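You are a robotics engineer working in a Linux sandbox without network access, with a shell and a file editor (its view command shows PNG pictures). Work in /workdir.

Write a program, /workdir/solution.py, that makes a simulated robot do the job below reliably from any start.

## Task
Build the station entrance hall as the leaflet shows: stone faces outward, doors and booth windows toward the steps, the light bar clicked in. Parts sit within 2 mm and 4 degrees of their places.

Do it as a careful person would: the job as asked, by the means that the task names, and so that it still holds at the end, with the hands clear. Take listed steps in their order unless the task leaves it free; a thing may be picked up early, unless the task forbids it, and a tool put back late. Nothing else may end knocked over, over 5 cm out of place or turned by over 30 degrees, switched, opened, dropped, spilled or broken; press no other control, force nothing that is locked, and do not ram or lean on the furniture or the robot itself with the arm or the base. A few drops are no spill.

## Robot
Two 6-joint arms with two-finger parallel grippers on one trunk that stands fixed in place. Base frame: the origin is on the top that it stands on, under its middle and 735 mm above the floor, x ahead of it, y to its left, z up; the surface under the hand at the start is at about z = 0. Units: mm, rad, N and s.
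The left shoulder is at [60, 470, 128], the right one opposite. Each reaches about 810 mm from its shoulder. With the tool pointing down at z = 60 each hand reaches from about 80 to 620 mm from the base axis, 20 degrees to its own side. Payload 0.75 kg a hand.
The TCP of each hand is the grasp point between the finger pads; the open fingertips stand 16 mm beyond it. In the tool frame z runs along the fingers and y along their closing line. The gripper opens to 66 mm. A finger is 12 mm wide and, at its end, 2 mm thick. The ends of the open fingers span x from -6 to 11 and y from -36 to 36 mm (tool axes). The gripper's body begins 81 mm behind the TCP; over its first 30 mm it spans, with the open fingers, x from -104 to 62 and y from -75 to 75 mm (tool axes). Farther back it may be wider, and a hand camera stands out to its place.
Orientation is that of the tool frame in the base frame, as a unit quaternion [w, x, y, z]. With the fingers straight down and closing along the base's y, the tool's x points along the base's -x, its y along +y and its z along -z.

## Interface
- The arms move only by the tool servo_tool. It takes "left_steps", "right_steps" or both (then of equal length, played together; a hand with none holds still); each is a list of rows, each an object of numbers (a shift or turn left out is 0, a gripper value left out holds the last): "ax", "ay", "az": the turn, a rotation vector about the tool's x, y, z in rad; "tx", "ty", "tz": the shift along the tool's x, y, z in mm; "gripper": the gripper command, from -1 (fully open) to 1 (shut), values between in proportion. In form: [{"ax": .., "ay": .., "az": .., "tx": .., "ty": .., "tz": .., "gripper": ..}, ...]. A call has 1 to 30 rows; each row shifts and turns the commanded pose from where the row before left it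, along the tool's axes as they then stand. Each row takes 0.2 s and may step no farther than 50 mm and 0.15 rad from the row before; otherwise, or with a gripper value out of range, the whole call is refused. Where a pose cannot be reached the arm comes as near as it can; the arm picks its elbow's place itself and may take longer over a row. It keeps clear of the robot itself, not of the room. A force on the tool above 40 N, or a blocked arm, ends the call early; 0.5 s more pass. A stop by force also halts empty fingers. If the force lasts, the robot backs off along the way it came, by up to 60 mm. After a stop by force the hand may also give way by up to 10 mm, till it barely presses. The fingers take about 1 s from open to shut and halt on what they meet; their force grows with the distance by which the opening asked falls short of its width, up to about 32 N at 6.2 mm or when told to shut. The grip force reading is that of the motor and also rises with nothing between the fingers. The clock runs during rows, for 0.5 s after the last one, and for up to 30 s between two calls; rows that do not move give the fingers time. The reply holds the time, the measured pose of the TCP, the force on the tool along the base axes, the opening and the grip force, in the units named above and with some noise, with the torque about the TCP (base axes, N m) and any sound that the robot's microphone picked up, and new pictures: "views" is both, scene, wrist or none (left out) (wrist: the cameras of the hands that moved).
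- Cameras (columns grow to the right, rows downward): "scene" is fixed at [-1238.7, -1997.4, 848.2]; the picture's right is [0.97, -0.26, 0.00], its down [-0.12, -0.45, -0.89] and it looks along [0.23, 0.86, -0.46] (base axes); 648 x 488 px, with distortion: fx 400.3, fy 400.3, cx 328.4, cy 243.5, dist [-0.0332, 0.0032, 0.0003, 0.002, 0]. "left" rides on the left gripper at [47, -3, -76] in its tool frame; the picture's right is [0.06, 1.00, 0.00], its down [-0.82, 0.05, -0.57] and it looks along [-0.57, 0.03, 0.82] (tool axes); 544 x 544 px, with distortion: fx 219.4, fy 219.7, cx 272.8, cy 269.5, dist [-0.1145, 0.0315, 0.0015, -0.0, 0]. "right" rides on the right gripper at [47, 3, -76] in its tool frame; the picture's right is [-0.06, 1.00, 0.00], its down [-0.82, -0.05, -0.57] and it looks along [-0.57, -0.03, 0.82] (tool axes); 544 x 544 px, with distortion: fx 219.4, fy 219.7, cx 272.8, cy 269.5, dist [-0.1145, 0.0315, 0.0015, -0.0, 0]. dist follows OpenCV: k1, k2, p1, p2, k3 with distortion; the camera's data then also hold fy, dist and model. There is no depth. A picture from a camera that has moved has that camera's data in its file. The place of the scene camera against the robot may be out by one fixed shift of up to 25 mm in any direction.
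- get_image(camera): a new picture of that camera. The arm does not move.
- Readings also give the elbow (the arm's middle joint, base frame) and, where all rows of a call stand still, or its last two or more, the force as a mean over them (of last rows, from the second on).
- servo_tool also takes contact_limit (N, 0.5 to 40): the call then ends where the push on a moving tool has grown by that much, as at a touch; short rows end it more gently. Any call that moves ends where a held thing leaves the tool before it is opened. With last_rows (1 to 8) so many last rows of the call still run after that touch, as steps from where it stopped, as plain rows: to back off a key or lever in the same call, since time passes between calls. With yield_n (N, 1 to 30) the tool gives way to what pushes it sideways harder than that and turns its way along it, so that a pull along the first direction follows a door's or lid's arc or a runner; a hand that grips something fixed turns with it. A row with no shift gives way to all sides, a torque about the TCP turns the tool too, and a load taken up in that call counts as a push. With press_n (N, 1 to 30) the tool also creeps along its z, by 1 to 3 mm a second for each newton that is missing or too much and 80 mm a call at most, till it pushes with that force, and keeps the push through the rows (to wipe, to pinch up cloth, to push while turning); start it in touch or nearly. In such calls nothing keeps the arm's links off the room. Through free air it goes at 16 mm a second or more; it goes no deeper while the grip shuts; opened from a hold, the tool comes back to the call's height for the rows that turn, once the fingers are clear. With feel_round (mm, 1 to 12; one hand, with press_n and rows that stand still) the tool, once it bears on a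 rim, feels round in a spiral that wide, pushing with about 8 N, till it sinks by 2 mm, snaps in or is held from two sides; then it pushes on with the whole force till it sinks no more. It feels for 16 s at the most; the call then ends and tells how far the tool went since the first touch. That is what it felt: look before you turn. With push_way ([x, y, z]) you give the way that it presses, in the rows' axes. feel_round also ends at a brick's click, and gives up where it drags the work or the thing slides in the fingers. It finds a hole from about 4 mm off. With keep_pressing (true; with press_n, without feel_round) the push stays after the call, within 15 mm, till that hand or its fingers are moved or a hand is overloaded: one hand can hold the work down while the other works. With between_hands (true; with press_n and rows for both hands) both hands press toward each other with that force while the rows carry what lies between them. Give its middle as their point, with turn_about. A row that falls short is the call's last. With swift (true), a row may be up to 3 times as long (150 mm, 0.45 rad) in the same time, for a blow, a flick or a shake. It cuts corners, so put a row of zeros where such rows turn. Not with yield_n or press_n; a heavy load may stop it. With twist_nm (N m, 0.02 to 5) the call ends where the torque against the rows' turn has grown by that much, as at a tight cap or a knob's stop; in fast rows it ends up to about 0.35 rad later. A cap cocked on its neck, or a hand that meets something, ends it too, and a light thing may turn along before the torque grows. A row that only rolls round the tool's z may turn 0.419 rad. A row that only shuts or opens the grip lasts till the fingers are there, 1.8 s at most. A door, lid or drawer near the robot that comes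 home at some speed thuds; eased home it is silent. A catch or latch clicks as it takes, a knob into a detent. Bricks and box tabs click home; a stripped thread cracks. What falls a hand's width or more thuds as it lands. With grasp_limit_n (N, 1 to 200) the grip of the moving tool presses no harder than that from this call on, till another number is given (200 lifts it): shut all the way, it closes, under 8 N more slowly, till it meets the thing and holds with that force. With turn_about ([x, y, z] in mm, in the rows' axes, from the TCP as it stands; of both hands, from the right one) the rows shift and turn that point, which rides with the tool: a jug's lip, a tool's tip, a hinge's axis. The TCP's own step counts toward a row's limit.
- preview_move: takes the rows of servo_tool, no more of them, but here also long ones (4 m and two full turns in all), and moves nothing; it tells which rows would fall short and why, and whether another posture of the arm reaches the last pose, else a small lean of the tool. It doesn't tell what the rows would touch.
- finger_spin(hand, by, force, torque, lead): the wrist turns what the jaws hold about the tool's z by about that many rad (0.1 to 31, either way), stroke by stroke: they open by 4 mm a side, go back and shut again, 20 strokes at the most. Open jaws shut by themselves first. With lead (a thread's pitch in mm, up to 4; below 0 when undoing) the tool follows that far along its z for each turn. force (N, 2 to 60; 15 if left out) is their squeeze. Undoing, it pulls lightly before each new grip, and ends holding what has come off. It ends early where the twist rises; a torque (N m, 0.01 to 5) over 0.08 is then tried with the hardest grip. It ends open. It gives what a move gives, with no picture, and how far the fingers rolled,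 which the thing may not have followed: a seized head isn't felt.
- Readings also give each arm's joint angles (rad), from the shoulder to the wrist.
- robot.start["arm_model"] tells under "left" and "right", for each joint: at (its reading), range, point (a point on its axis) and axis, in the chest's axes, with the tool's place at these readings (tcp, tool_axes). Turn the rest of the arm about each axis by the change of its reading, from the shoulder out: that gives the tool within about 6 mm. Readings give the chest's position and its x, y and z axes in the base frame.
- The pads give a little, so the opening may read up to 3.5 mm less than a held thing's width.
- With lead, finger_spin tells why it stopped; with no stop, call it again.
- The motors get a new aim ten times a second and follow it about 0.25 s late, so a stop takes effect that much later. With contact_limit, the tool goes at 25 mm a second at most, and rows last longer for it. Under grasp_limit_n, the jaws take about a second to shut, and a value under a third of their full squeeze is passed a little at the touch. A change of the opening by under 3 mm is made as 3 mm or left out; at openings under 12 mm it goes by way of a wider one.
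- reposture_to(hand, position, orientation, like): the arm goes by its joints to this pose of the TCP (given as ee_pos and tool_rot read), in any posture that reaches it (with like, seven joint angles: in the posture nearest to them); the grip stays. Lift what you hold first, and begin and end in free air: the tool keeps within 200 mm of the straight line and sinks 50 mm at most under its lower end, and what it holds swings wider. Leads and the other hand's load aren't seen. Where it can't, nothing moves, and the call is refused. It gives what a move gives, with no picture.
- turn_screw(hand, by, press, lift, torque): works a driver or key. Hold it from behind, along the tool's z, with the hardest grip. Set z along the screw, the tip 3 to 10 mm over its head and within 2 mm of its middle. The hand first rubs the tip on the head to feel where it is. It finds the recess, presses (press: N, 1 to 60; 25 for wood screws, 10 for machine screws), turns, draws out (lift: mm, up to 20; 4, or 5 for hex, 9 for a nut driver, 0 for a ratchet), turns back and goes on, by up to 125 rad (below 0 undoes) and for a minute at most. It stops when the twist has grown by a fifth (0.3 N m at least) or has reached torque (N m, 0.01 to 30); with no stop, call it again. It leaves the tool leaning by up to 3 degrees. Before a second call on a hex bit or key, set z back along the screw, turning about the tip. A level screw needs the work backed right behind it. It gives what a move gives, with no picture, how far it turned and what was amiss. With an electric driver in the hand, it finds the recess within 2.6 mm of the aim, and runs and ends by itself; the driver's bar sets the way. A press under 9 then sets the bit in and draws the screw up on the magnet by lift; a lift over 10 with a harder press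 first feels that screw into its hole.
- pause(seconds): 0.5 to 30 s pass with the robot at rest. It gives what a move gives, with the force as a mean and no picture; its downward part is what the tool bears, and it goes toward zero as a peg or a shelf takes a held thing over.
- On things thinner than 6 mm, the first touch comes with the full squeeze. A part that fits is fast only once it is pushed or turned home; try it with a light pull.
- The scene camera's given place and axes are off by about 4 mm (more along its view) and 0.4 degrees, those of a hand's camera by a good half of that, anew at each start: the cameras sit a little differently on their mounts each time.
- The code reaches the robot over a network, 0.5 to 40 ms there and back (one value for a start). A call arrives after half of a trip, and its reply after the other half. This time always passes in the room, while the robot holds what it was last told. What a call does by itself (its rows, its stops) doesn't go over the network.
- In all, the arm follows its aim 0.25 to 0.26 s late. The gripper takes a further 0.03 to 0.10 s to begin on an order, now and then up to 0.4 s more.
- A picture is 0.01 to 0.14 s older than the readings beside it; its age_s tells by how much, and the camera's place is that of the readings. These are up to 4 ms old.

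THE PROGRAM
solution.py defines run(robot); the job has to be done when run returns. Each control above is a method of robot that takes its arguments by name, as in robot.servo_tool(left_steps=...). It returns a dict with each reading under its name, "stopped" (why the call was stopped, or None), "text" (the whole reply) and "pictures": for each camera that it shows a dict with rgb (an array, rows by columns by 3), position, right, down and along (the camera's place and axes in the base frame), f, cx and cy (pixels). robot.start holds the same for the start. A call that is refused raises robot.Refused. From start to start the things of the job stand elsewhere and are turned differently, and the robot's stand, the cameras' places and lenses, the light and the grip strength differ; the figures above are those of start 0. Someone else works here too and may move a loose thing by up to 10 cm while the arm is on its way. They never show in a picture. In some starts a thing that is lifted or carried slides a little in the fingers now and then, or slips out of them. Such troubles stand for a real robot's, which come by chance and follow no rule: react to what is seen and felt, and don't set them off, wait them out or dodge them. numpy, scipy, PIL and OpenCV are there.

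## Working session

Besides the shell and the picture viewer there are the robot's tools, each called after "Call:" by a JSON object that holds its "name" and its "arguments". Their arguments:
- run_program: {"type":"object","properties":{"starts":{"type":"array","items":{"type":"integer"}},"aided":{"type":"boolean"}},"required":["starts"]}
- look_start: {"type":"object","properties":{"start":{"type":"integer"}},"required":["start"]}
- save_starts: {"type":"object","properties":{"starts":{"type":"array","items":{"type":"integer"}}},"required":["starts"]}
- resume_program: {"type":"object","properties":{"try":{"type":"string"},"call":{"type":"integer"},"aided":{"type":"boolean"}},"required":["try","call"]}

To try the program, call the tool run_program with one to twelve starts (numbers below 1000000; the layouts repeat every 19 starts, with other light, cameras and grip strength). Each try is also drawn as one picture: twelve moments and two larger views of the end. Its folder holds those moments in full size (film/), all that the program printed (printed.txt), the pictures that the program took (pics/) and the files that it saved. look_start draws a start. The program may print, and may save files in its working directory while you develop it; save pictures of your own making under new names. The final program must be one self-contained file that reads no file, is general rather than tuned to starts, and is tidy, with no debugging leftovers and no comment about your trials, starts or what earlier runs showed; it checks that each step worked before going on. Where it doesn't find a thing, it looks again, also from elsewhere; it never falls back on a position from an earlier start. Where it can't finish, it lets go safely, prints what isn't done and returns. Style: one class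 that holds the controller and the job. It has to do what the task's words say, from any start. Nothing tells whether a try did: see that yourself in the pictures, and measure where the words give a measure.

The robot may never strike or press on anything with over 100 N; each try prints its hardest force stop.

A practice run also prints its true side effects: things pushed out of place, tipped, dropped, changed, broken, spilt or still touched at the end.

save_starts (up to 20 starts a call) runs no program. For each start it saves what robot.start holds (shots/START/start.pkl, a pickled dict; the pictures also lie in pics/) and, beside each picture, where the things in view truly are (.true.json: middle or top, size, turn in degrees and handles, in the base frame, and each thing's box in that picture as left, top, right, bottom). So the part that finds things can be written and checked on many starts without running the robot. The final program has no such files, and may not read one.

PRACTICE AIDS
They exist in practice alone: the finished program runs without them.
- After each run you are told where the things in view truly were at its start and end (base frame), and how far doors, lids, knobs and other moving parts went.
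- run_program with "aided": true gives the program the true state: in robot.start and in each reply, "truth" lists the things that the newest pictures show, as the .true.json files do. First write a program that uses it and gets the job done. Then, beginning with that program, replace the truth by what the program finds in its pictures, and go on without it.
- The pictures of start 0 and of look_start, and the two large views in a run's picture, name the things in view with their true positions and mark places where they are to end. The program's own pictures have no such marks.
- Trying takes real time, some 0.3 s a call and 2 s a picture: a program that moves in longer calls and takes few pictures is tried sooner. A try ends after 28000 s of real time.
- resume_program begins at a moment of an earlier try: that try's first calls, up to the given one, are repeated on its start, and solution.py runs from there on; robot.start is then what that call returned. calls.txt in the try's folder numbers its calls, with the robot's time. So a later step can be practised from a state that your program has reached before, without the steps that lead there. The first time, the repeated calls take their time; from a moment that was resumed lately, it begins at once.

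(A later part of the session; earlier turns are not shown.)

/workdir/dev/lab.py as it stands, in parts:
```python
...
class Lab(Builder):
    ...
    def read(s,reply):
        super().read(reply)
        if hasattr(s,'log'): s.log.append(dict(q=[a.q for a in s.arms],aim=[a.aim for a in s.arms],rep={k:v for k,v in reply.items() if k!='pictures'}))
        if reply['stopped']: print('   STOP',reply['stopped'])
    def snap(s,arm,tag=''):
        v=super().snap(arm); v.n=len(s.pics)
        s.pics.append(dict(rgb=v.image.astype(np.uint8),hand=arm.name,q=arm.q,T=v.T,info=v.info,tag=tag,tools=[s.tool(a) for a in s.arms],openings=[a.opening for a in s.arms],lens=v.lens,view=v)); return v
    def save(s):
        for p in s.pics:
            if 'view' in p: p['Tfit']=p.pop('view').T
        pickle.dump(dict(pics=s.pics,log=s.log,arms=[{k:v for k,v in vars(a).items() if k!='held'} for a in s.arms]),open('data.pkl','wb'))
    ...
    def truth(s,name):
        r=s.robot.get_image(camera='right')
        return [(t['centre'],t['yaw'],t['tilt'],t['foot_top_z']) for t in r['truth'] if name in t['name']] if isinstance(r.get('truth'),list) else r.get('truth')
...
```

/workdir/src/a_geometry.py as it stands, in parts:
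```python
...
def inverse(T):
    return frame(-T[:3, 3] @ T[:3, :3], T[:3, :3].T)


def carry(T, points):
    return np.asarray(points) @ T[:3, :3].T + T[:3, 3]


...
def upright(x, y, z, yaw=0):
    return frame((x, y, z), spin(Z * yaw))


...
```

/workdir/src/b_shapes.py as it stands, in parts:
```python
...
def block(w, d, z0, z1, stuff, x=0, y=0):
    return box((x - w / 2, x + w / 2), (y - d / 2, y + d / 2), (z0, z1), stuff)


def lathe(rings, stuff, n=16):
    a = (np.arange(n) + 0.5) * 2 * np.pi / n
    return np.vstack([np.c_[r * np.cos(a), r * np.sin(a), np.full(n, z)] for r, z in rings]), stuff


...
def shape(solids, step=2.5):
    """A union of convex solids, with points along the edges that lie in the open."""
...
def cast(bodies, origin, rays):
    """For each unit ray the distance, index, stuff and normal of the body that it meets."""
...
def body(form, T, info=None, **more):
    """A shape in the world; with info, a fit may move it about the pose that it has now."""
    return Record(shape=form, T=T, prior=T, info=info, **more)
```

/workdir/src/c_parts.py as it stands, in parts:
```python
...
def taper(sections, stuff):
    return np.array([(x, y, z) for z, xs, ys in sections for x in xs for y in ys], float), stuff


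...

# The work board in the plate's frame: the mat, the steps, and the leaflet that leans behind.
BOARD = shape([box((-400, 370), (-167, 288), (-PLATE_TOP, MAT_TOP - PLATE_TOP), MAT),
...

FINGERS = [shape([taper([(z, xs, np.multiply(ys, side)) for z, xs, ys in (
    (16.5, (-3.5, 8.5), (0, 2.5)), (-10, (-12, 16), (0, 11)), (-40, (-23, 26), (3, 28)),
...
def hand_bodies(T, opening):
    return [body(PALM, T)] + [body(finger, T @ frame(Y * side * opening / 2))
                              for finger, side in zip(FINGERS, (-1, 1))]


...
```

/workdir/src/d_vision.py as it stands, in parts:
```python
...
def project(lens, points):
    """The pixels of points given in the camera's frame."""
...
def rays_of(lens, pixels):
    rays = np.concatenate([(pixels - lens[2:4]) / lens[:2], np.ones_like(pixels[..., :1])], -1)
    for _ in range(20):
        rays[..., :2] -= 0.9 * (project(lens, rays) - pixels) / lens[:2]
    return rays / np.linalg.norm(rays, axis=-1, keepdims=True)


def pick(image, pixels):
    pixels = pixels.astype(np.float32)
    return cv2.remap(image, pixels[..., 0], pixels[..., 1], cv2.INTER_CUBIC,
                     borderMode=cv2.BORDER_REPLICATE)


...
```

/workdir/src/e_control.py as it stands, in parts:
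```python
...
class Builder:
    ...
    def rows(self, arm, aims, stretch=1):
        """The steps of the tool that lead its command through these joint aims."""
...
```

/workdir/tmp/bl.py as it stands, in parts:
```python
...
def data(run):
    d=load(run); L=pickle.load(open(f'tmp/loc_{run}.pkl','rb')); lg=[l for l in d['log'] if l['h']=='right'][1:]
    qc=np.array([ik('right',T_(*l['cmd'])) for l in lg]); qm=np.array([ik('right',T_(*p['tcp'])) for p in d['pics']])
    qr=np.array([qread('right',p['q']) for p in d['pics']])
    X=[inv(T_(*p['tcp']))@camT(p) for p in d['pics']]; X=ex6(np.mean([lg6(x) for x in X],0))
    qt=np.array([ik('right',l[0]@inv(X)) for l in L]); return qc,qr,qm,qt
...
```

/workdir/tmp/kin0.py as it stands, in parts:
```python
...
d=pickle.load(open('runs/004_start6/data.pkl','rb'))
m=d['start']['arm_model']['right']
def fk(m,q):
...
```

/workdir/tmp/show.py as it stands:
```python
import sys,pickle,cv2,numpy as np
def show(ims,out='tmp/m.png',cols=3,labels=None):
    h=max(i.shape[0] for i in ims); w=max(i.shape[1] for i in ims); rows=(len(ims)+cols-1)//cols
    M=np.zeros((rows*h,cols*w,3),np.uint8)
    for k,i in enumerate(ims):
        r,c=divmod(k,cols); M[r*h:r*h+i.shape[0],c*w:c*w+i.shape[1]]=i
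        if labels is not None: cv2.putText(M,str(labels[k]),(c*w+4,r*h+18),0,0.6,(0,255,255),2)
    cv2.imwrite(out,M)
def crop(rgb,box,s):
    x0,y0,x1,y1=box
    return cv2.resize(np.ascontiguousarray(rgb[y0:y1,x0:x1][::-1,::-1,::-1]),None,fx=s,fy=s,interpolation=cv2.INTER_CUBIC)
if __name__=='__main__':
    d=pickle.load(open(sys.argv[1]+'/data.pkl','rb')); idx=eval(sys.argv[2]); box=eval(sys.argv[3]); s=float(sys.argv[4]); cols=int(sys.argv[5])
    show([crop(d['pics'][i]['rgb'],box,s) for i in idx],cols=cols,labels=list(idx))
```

```bash
cd /workdir
cat > dev/data.py <<'E'
import glob,pickle,numpy as np
def run_of(n): return sorted(glob.glob(f'/workdir/runs/01[567]_start{n}'))[0]
def load(n): return pickle.load(open(run_of(n)+'/data.pkl','rb'))
def truth_of(d):
    out=[]
    for e in d['log']:
        for t in e['rep'].get('truth',[]) or []:
            if not any(o['name']==t['name'] and np.linalg.norm(np.subtract(o['centre'],t['centre']))<5 for o in out): out.append(t)
    return out
E
python3 - <<'E'
import sys; sys.path.insert(0,'dev')
from data import *
import json
A={}
for n in range(19):
    T=truth_of(load(n))
    for t in json.load(open(f'shots/{n}/pics/000_scene.true.json'))['things']+json.load(open(f'shots/{n}/pics/000_right.true.json'))['things']+json.load(open(f'shots/{n}/pics/000_left.true.json'))['things']:
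        if not any(o['name']==t['name'] and np.linalg.norm(np.subtract(o['centre'],t['centre']))<5 for o in T): T.append(t)
    A[n]=T
    print(n,len(T),'; '.join('%s(%d,%d,%d)y%d%s'%(t['name'].split()[-1],*t['centre'],t['yaw'],' T%d'%t['tilt'] if t['tilt'] else '') for t in T if ('dome' in t['name'] or 'bar' in t['name'] or t['tilt'])))
pickle.dump(A,open('tmp/truth.pkl','wb'))
E
grep -c "no view" runs/01[67]*/log.txt | tr '\n' ' '; grep -h "share 0.[0-6]" runs/01[67]*/log.txt | head; grep -h "rough [3-9]" runs/01[67]*/log.txt | awk '{print $2,$7}' | tr '\n' ' '
```

```text
0 19 dome(475,-312,24)y-90; bar(475,53,13)y-89
1 18 dome(470,-408,24)y-102
2 18 bench(183,-33,15)y-16 T24; dome(438,-323,24)y99; bar(458,-200,13)y-90
3 19 turret(150,-149,13)y-178 T87; dome(152,-381,10)y-94 T105; bar(467,-118,13)y-104
4 17 bar(458,-200,13)y-90
5 20 dome(177,-377,19)y14 T29; bar(458,-200,13)y-90
6 19 dome(455,-321,24)y-173; bar(458,-200,13)y-90
7 17 bar(458,-200,13)y-90
8 18 bench(164,-172,7)y114 T96; turret(165,16,13)y11 T87; dome(463,-334,24)y-80; bar(462,28,13)y79
9 16 booth(159,-10,16)y-165 T88
10 19 dome(477,-255,24)y31; bar(128,-170,4)y83
11 18 dome(449,-331,24)y57; bar(458,-200,13)y-90
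12 18 dome(146,-299,15)y114; bar(473,-176,13)y100
13 19 bench(178,-330,14)y50 T20; dome(475,-412,24)y-90; bar(459,-222,13)y-69
14 16 turret(322,106,13)y81 T87
15 20 dome(475,-412,24)y-90; bar(458,-300,13)y-90
16 17 bench(181,-413,15)y0 T23; dome(440,-332,24)y-14
17 18 dome(231,-314,24)y-10; bar(458,-200,13)y-90
18 18 dome(386,-330,24)y-174; bar(458,-200,13)y-90
runs/016_start0/log.txt:0 runs/016_start1/log.txt:0 runs/016_start2/log.txt:0 runs/016_start3/log.txt:0 runs/016_start4/log.txt:0 runs/016_start5/log.txt:0 runs/016_start6/log.txt:0 runs/016_start7/log.txt:0 runs/016_start8/log.txt:0 runs/016_start9/log.txt:0 runs/017_start10/log.txt:0 runs/017_start11/log.txt:0 runs/017_start12/log.txt:0 runs/017_start13/log.txt:0 runs/017_start15/log.txt:0 runs/017_start16/log.txt:0 runs/017_start17/log.txt:0 runs/017_start18/log.txt:0 right 0.87 left 0.87 right 0.89 left 0.83 right 0.83 left 0.85 right 0.87 left 0.86 right 0.89 left 0.86 right 0.88 left 0.86 right 0.88 left 0.87 right 0.90 left 0.87 right 0.88 left 0.85 right 0.89 left 0.87 right 0.89 left 0.86 right 0.88 left 0.85 right 0.89 left 0.85 right 0.88 left 0.74 right 0.89 left 0.71 right 0.89 left 0.87 right 0.88 left 0.87 right 0.89 left 0.86 
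```

```bash
cd /workdir && python3 - <<'E'
import pickle,collections
A=pickle.load(open('tmp/truth.pkl','rb'))
exp={'double bench':2,'ticket booth':1,'window wall':1,'door wall':1,'short side wall':2,'column':6,'ceiling frame':1,'light bar':1,'gabled roof':1,'clock turret':1,'dome':1}
for n,T in A.items():
    c=collections.Counter(t['name'] for t in T)
    print(n,'missing',[k for k in exp if c[k]<exp[k]],'extra',[(t['name'],t['centre']) for t in T if c[t['name']]>exp.get(t['name'],0)])
E
cat > tmp/ortho.py <<'E'
import sys; sys.path[:0]=['dev','tmp']
from lab import *
from data import *
from show import show
def ortho(d,z,xs,ys,idx=None,agg=np.nanmedian):
    P=np.stack(np.meshgrid(xs,ys,indexing='ij')+[np.full((len(xs),len(ys)),float(z))] if isinstance(np.meshgrid(xs,ys),list) else list(np.meshgrid(xs,ys,indexing='ij'))+[np.full((len(xs),len(ys)),float(z))],-1); S=[]
    for i,p in enumerate(d['pics']):
        if i==0 or (idx and i not in idx): continue
        C=carry(inverse(p['Tfit']),P); uv=project(p['lens'],C); im=pick(p['rgb'].astype(np.float32),uv)
        ok=(C[...,2]>10)&(uv.min(-1)>2)&(uv[...,0]<541)&((uv[...,1]<205)|((uv[...,1]<400)&(np.abs(uv[...,0]-272)<60)))&(np.linalg.norm(C,axis=-1)<520)
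        S.append(np.where(ok[...,None],im,np.nan))
    return np.nan_to_num(agg(S,0)).clip(0,255).astype(np.uint8)
if __name__=='__main__':
    import warnings; warnings.simplefilter('ignore'); ims=[]
    xs=np.arange(700,-100,-1.); ys=np.arange(320,-780,-1.)
    for n in map(int,sys.argv[1:]):
        im=np.ascontiguousarray(ortho(load(n),9,xs,ys)[...,::-1])
        for x in range(0,700,100): cv2.line(im,(0,700-x),(1100,700-x),(255,0,255),1); cv2.putText(im,str(x),(2,698-x),0,.45,(255,255,0),1)
        for y in range(-700,301,100): cv2.line(im,(320-y,0),(320-y,800),(255,0,255),1); cv2.putText(im,str(y),(322-y,12),0,.45,(255,255,0),1)
        ims.append(im)
    show(ims,cols=2)
E
python3 tmp/ortho.py 7 13
```

```text
0 missing [] extra [('stepped podium', [343.0, -200.0, 15.0])]
1 missing ['light bar'] extra [('stepped podium', [343.0, -200.0, 15.0])]
2 missing [] extra []
3 missing [] extra [('stepped podium', [343.0, -200.0, 15.0])]
4 missing ['dome'] extra []
5 missing [] extra [('stepped podium', [343.0, -200.0, 15.0]), ('green project board', [450.0, -200.0, 8.0])]
6 missing [] extra [('stepped podium', [343.0, -200.0, 15.0])]
7 missing ['dome'] extra []
8 missing [] extra []
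9 missing ['light bar', 'dome'] extra []
10 missing [] extra [('stepped podium', [343.0, -200.0, 15.0])]
11 missing [] extra []
12 missing [] extra []
13 missing [] extra [('stepped podium', [343.0, -300.0, 15.0])]
14 missing ['light bar', 'dome'] extra []
15 missing [] extra [('stepped podium', [343.0, -300.0, 15.0]), ('green project board', [450.0, -300.0, 8.0])]
16 missing ['light bar'] extra []
17 missing [] extra []
18 missing [] extra []
```

View /workdir/tmp/m.png

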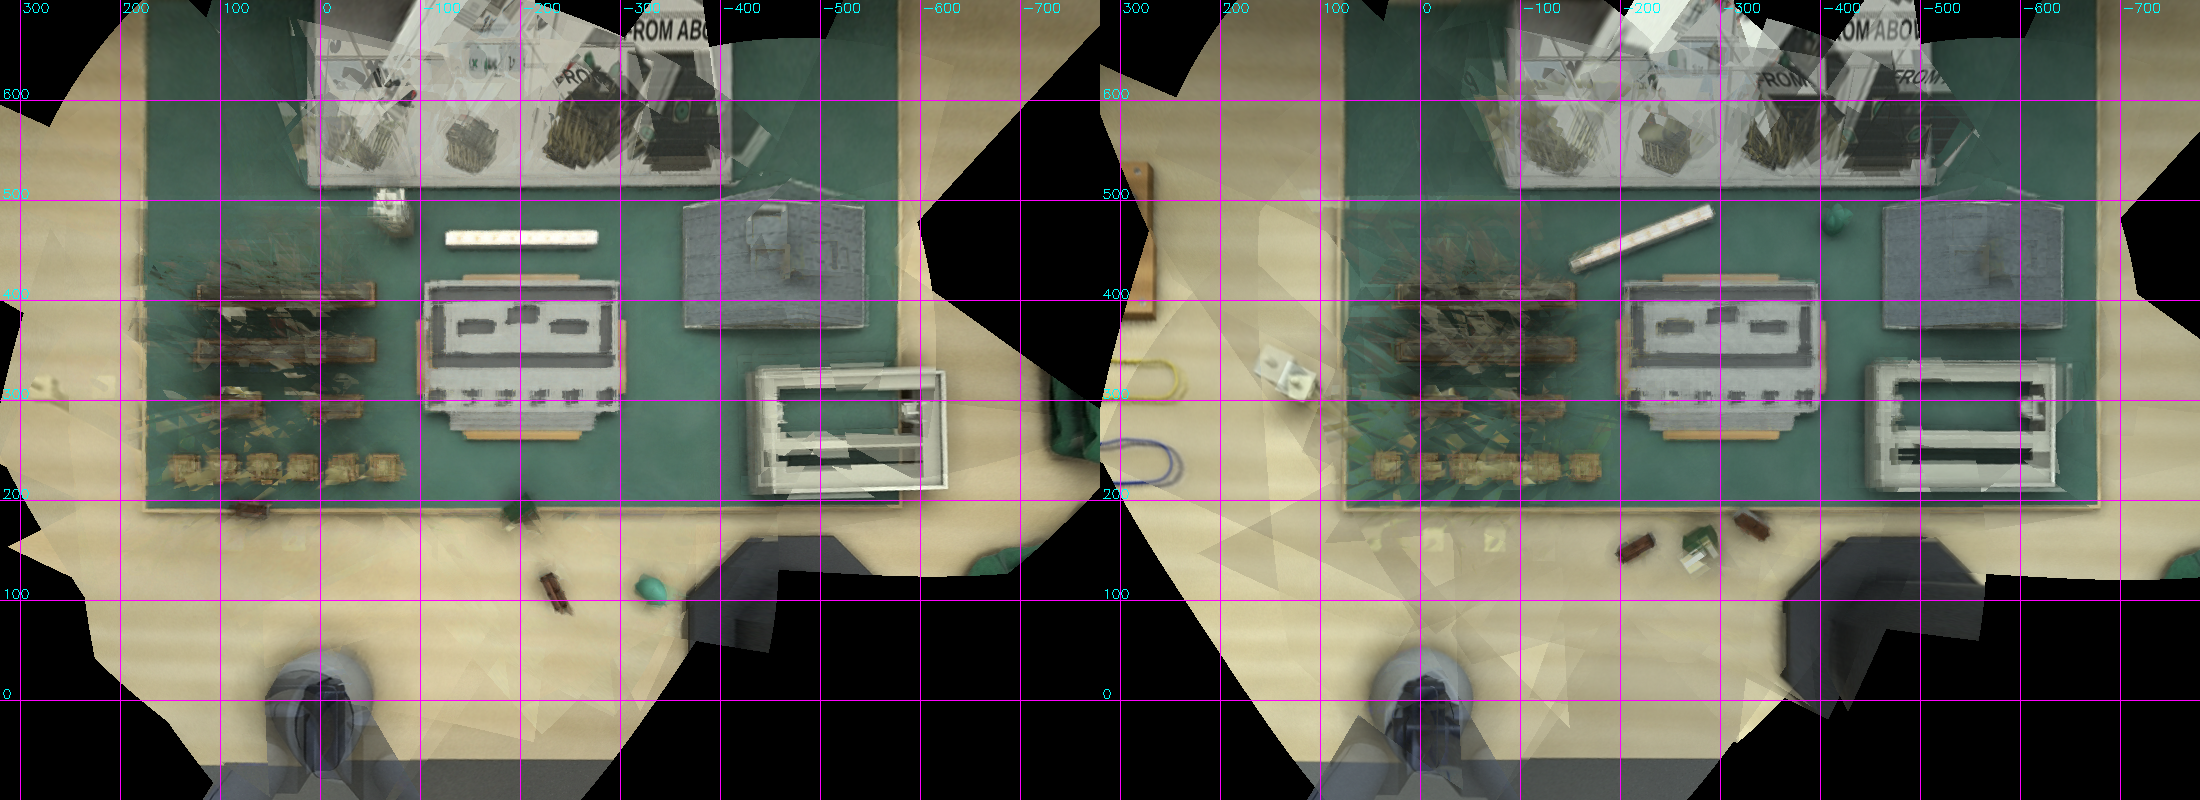

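```bash
cd /workdir && python3 - <<'E'
import pickle
A=pickle.load(open('tmp/truth.pkl','rb'))
print([t for t in A[5] if 'podium' in t['name'] or 'board' in t['name']])
d=pickle.load(open('shots/0/start.pkl','rb'))
print([(j['range']) for j in d['arm_model']['right']['joints']] if 'joints' in d['arm_model']['right'] else d['arm_model']['right'])
s=open('src/c_parts.py').read()
a=s.index('# The work board'); b=s.index('FINGERS =')
s=s[:a]+'''# The work board in the plate's frame: the mat, the steps and battens, the leaflet that leans behind.
BOARD = shape([block(760, 520, -21, -13, PLY, y=98), block(752, 512, -13, -12, MAT, y=98),
               taper([(-12, (-74, 74), (-82, -63.5)), (-3, (-74, 74), (-69, -63.5))], PAVING),
               block(114, 163, -12.5, -8, ORANGE, y=-9), block(207, 76, -12.5, -8, ORANGE, y=-9),
               taper([(-12, (-212, 212), (160, 270)), (272, (-212, 212), (262, 270))], ANY)], 10)
BENCH_TOP = shape([box((-60, 900), (-1200, 1200), (-20, 0), TABLE)], 500)
TRUNK = shape([lathe([(54, 0), (54, 35)], ANY), lathe([(40, 35), (40, 900)], ANY, 8)]
              + [(lathe(rings, DARK, 8)[0] + (*SHOULDER[hand][:2], 0), DARK) for hand in HANDS
                 for rings in ([(111, 0), (111, 20)], [(78, 20), (78, 75)], [(60, 75), (60, 170)])], 10)

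'''+s[b:]
open('src/c_parts.py','w').write(s)
E
cat > tmp/ov.py <<'E'
import sys; sys.path[:0]=['dev','tmp']
from lab import *
from data import *
from show import show
def wire(p,bodies,s=1.5,T=None):
    im=cv2.resize(np.ascontiguousarray(p['rgb'][...,::-1]),None,fx=s,fy=s,interpolation=cv2.INTER_CUBIC)
    for b in bodies:
        C=carry(inverse(p['Tfit'] if T is None else T)@b.T,b.shape.points); C=C[(C[:,2]>20)&(np.linalg.norm(C[:,:2],axis=1)<2.2*C[:,2])]
        for u in ((project(p['lens'],C)+.5)*s).astype(int): cv2.circle(im,(int(u[0]),int(u[1])),1,(0,0,255),-1)
    return np.ascontiguousarray(im[::-1,::-1])
if __name__=='__main__':
    d=pickle.load(open('runs/013_start10/data.pkl','rb')); B=[body(BOARD,upright(352,-200,21,-90*DEG)),body(TRUNK,np.eye(4))]
    e=load(10)
    show([wire(d['pics'][i],B,1.2) for i in (0,2,10,13)]+[wire(e['pics'][i],B,1.2) for i in (4,11)],cols=3)
E
python3 tmp/ov.py
```

```text
[{'name': 'stepped podium', 'centre': [343.0, -200.0, 15.0], 'size': [188.0, 144.0, 12.0], 'yaw': -90.0, 'tilt': 0, 'foot_top_z': [9.0, 21.0]}, {'name': 'green project board', 'centre': [450.0, -200.0, 8.0], 'size': [760.0, 520.0, 15.0], 'yaw': -90.0, 'tilt': 0, 'foot_top_z': [0.0, 15.0]}]
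{'at': [0.33283, 0.10385, 0.0, 1.47411, -0.00175, 1.58179, 0.33039], 'range': [[-3.05433, 3.05433], [-1.81514, 1.22173], [0.0, 0.0], [0.03491, 3.10669], [-3.05433, 3.05433], [-1.8326, 2.19911], [-3.05433, 3.05433]], 'point': [[60.0, -470.0, -48.0], [60.0, -470.0, 0.0], [60.0, -470.0, 0.0], [145.4, -440.5, 292.3], [334.4, -375.2, 290.8], [428.9, -342.5, 290.1], [427.1, -343.3, 185.4]], 'axis': [[0.0, 0.0, 1.0], [-0.3267, 0.9451, 0.0], [0.0, 0.0, 0.0], [-0.3267, 0.9451, 0.0], [0.9451, 0.3266, -0.0071], [-0.3267, 0.9451, -0.0017], [-0.0166, -0.0076, -0.9998]], 'slides': [False, False, False, False, False, False, False], 'tcp': [425.6, -344.0, 90.4], 'tool_axes': [[-0.9999, -0.0015, 0.0159], [-0.0017, 1.0, -0.0076], [-0.0158, -0.0076, -0.9998]]}
```

View /workdir/tmp/m.png

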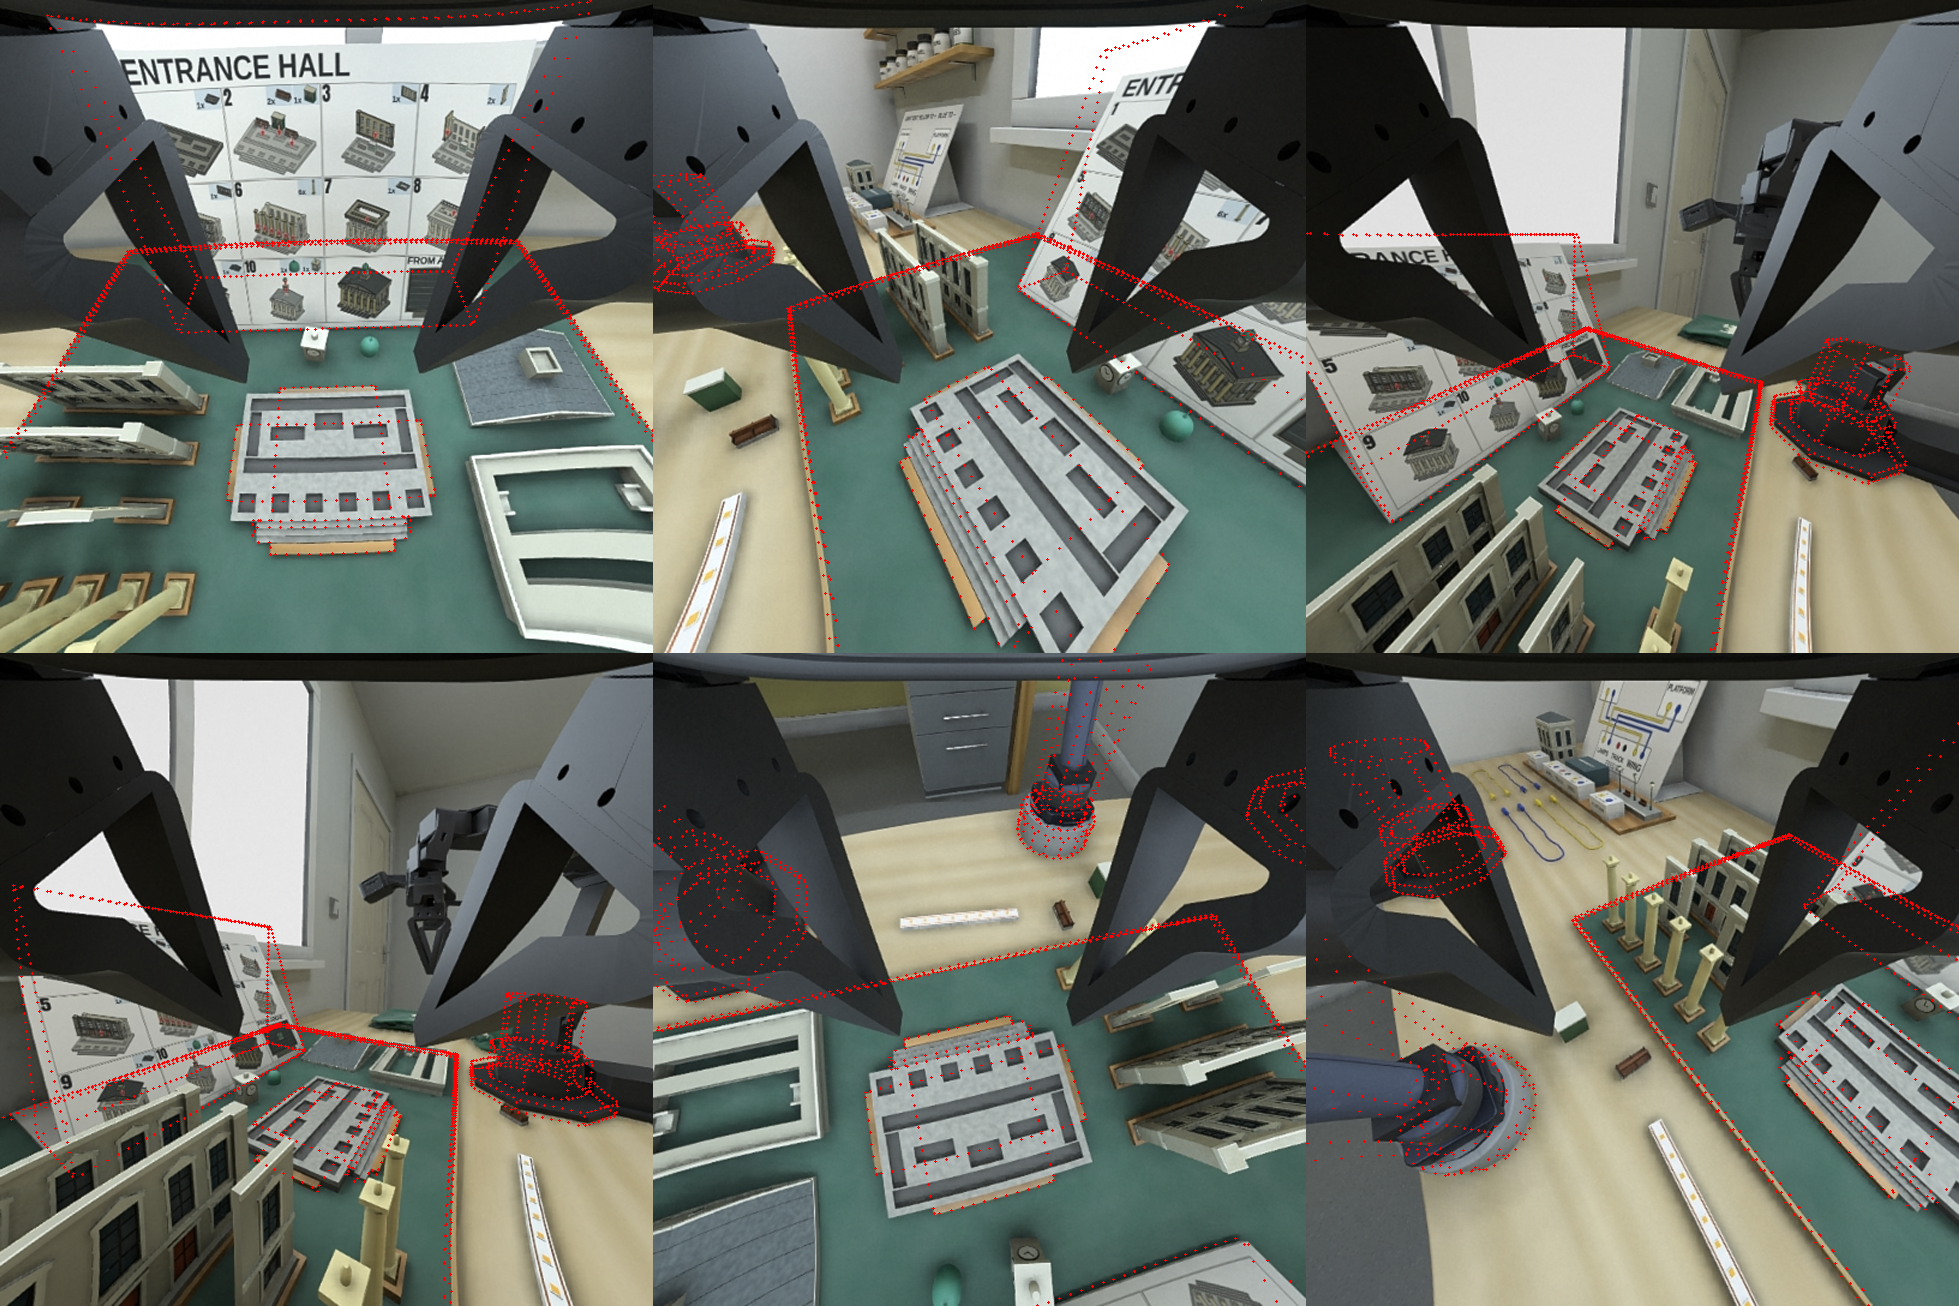

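```bash
cd /workdir && python3 - <<'E'
import sys; sys.path[:0]=['dev','tmp']
from lab import *
d=pickle.load(open('runs/013_start10/data.pkl','rb'))
for i,uv,y in((2,(153,479.7),12),(10,(317.2,324.7),-412),(13,(543-259/1.2,543-(944-653)/1.2),-412)):
    p=d['pics'][i]; r=p['Tfit'][:3,:3]@rays_of(p['lens'],np.array(uv)); o=p['Tfit'][:3,3]; print(o+r*(y-o[1])/r[1])
E
cat > tmp/gt.py <<'E'
"""ground truth bodies per layout, refined by edge fit; pickled poses"""
import sys; sys.path[:0]=['dev','tmp']
from lab import *
from data import *
SH={'double bench':BENCH,'ticket booth':BOOTH,'window wall':WINDOW_WALL,'door wall':DOOR_WALL,'short side wall':SIDE_WALL,'column':COLUMN,'ceiling frame':FRAME,'light bar':BAR,'gabled roof':ROOF,'clock turret':TURRET,'dome':DOME}
TR=pickle.load(open('/workdir/tmp/truth.pkl','rb'))
def scenery(n):
    P=upright(352,-200-100*(n in(13,14,15)),21,-90*DEG); return [body(BENCH_TOP,np.eye(4)),body(TRUNK,np.eye(4)),body(BOARD,P),body(PLATE,P)]
def truth_bodies(n):
    return [body(SH[t['name']],upright(*t['centre'][:2],t['foot_top_z'][0],t['yaw']*DEG),name=t['name']) for t in TR[n] if t['name'] in SH and not t['tilt']]
def views(d):
    V=[]
    for i,p in enumerate(d['pics']):
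        V.append(Record(n=i,hand=p['hand'],image=p['rgb'].astype(np.float32),lens=p['lens'],T=p['Tfit'],prior=p['Tfit'],info=None,given=p['info'],screens=[b for T,o in zip(p['tools'],p['openings']) for b in hand_bodies(T,o)]))
    return V
if __name__=='__main__':
    g=np.stack(np.meshgrid(np.arange(1,544,3.),np.arange(1,330,3.)),-1); rows=[]
    for n in range(19):
        B=scenery(n)+truth_bodies(n)
        for v in views(load(n))[3:]:
            rays=rays_of(v.lens,g.reshape(-1,2))@v.T[:3,:3].T
            reach,who,stuff,normal=cast(B+v.screens,v.T[:3,3],rays)
            key=(stuff*100+who+1+np.round(normal[:,2]*2)*10000).reshape(g.shape[:2]).astype(np.float32)
            ok=(cv2.erode(key,np.ones((2,2)))==cv2.dilate(key,np.ones((2,2)))).ravel()&(reach<520)&(stuff>1)
            rgb=v.image[1::3,1::3][:g.shape[0],:g.shape[1]].reshape(-1,3)
            kind=np.array([list(SH).index(B[w].name) if 4<=w<len(B) else -1 for w in who[ok]])
            rows.append(np.c_[np.full(ok.sum(),n),np.full(ok.sum(),v.n),stuff[ok],kind,normal[ok],rgb[ok],g.reshape(-1,2)[ok],v.T[:3,3]+rays[ok]*reach[ok,None]])
    np.save('tmp/colours.npy',np.vstack(rows).astype(np.float32))
E
time python3 tmp/gt.py
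cat > tmp/cs.py <<'E'
import sys; sys.path[:0]=['dev','tmp']
from gt import *
A=np.load('tmp/colours.npy'); N='ANY HIDDEN MAT TABLE PLY PAVING PIT STONE WHITE CREAM SAND SLATE BROWN GREEN TEAL GLASS LED ORANGE DARK RED'.split()
L=np.log(A[:,7:10]+4); F=np.c_[L[:,0]-L[:,1],L[:,2]-L[:,1],L.mean(1)]
ref=np.array([np.median(F[A[:,2]==s],0) if (A[:,2]==s).any() else np.zeros(3) for s in range(20)]); G=[]
for n in range(19):
    for v in range(3,21):
        k=(A[:,0]==n)&(A[:,1]==v); m=k&np.isin(A[:,2],(2,3,5)); g=np.median(F[m]-ref[A[m,2].astype(int)],0); F[k]-=g; G.append(g)
G=np.array(G).reshape(19,18,3); print('gain across starts',G[:,:11].mean(1).std(0).round(3),'within',G[:,:11].std(1).mean(0).round(3),'range',G.min((0,1)),G.max((0,1)))
np.save('tmp/F.npy',F)
for s in range(2,20):
  for kind in np.unique(A[A[:,2]==s,3]):
    for nm,m in(('up',A[:,6]>.7),('side',np.abs(A[:,6])<.4)):
        k=(A[:,2]==s)&m&(A[:,3]==kind)
        if k.sum()>60:
            q=np.percentile(F[k],(16,50,84),axis=0); print('%-7s %-16s %-4s %7d'%(N[s],list(SH)[int(kind)] if kind>=0 else '',nm,k.sum()),q[1],'+-',(q[2]-q[0])/2,'rgb',np.median(A[k,7:10],0))
k=A[:,2]==2; r=np.hypot(A[k,10]-272,A[k,11]-270); print('vign',[np.median(F[k][(r>a)&(r<a+50),2]).round(2) for a in range(50,380,50)])
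E
python3 tmp/cs.py
```

```text
[660.92  12.   273.9 ]
[ 612.01 -412.    235.04]
[ 648.63 -412.    251.11]
gain across starts [0.02 0.02 0.04] within [0.   0.   0.06] range [-0.05 -0.09 -0.24] [0.13 0.04 0.23]
MAT                      up   1425096 [-0.33 -0.09  4.5 ] +- [0.03 0.02 0.17] rgb [ 70. 100.  90.]
TABLE                    up   1412937 [ 0.03 -0.2   5.14] +- [0.01 0.02 0.08] rgb [183. 176. 144.]
PLY                      up      4227 [ 0.06 -0.24  4.92] +- [0.12 0.06 0.25] rgb [150. 142. 109.]
PAVING                   up    175493 [-0.05 -0.02  5.14] +- [0.01 0.01 0.09] rgb [166. 175. 172.]
PAVING                   side     612 [-0.06 -0.02  4.33] +- [0.02 0.03 0.26] rgb [69. 74. 73.]
PIT                      up     75299 [-0.06 -0.    4.56] +- [0.01 0.01 0.12] rgb [90. 96. 96.]
PIT                      side     263 [-0.07 -0.06  3.73] +- [0.05 0.04 0.15] rgb [38. 42. 39.]
PIT     double bench     side     137 [-0.01 -0.1   4.51] +- [0.03 0.06 0.29] rgb [87. 90. 84.]
PIT     clock turret     side     416 [-0.05 -0.11  4.65] +- [0.03 0.05 0.28] rgb [104. 109.  96.]
STONE   window wall      up      5510 [-0.05 -0.07  5.28] +- [0.01 0.03 0.38] rgb [185. 194. 180.]
STONE   window wall      side   49246 [-0.02 -0.18  4.5 ] +- [0.02 0.04 0.21] rgb [93. 95. 78.]
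STONE   door wall        up      7310 [-0.04 -0.07  5.29] +- [0.01 0.04 0.11] rgb [188. 197. 183.]
STONE   door wall        side   49431 [-0.01 -0.19  4.53] +- [0.03 0.06 0.27] rgb [95. 96. 78.]
STONE   short side wall  up      2101 [-0.05 -0.07  5.29] +- [0.01 0.01 0.07] rgb [191. 200. 184.]
STONE   short side wall  side   14719 [ 0.   -0.22  4.5 ] +- [0.02 0.05 0.16] rgb [97. 96. 75.]
STONE   gabled roof      up      2143 [-0.05 -0.07  5.08] +- [0.01 0.01 0.15] rgb [154. 163. 152.]
STONE   gabled roof      side    1058 [-0.04 -0.1   4.46] +- [0.02 0.03 0.19] rgb [85. 90. 83.]
STONE   clock turret     side     847 [-0.05 -0.13  4.3 ] +- [0.05 0.05 0.22] rgb [73. 77. 65.]
WHITE   ticket booth     up      5106 [-0.04 -0.05  5.37] +- [0.01 0.01 0.04] rgb [214. 225. 214.]
WHITE   ceiling frame    up     75482 [-0.05 -0.07  5.23] +- [0.01 0.01 0.07] rgb [185. 195. 182.]
WHITE   ceiling frame    side   16899 [-0.06 -0.1   4.42] +- [0.02 0.02 0.21] rgb [82. 88. 79.]
WHITE   clock turret     up      5148 [-0.05 -0.05  5.36] +- [0.01 0.01 0.09] rgb [205.  215.  203.5]
CREAM   window wall      up      1121 [-0.05 -0.07  5.29] +- [0.01 0.02 0.17] rgb [190. 201. 187.]
CREAM   door wall        up      1641 [-0.05 -0.08  5.15] +- [0.08 0.05 0.64] rgb [160. 164. 143.]
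CREAM   door wall        side    6610 [-0.03 -0.15  4.76] +- [0.04 0.06 0.67] rgb [109. 110.  92.]
CREAM   short side wall  up       886 [-0.03 -0.13  5.32] +- [0.01 0.03 0.05] rgb [198. 204. 179.]
CREAM   short side wall  side   18304 [-0.02 -0.16  4.94] +- [0.04 0.05 0.42] rgb [136. 138. 114.]
SAND    ticket booth     side     138 [ 0.04 -0.34  4.87] +- [0.06 0.08 0.21] rgb [151.  149.  106.5]
SAND    column           up     11061 [-0.   -0.25  5.26] +- [0.01 0.04 0.2 ] rgb [204. 204. 158.]
SAND    column           side   39393 [ 0.   -0.33  4.83] +- [0.04 0.07 0.22] rgb [138. 136.  95.]
SLATE   gabled roof      up     85566 [-0.12  0.03  4.71] +- [0.01 0.01 0.07] rgb [ 98. 112. 116.]
SLATE   gabled roof      side    3053 [-0.06 -0.11  4.24] +- [0.03 0.03 0.17] rgb [68. 74. 66.]
BROWN   double bench     up      1408 [ 0.25 -0.2   4.25] +- [0.08 0.07 0.27] rgb [85. 68. 56.]
BROWN   double bench     side     502 [ 0.34 -0.4   3.81] +- [0.12 0.14 0.29] rgb [62. 44. 28.]
GREEN   ticket booth     side    3396 [-0.3  -0.34  4.04] +- [0.18 0.07 0.25] rgb [50. 70. 49.]
TEAL    dome             up       637 [-0.54 -0.11  4.82] +- [0.04 0.02 0.12] rgb [ 87. 152. 137.]
TEAL    dome             side     868 [-0.58 -0.15  4.1 ] +- [0.06 0.03 0.24] rgb [40.  73.  62.5]
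GLASS   window wall      side   15195 [-0.15 -0.07  3.33] +- [0.11 0.09 0.44] rgb [22. 27. 26.]
GLASS   door wall        side   14479 [-0.15 -0.11  3.45] +- [0.13 0.09 0.74] rgb [25. 31. 29.]
GLASS   short side wall  side    6920 [-0.07 -0.15  3.79] +- [0.11 0.09 0.86] rgb [36. 43. 41.]
LED     light bar        up     12741 [-0.   -0.04  5.45] +- [0.04 0.05 0.1 ] rgb [239. 239. 228.]
LED     light bar        side     293 [-0.11 -0.06  4.39] +- [0.1  0.04 0.38] rgb [76. 82. 77.]
ORANGE                   up     30820 [ 0.13 -0.26  4.92] +- [0.1  0.16 0.13] rgb [156. 142. 109.]
DARK                     up     33081 [-0.07  0.05  4.16] +- [0.02 0.02 0.12] rgb [58. 63. 67.]
DARK                     side   28455 [-0.05 -0.01  3.87] +- [0.04 0.09 0.27] rgb [44. 47. 46.]
RED     door wall        side    3323 [ 0.55 -0.45  3.3 ] +- [0.35 0.22 0.57] rgb [47. 24. 12.]
vign [np.float32(4.46), np.float32(4.48), np.float32(4.51), np.float32(4.52), np.float32(4.51), np.float32(4.48), np.float32(4.48)]
real	0m28.486s
user	0m55.560s
sys	0m0.651s
```

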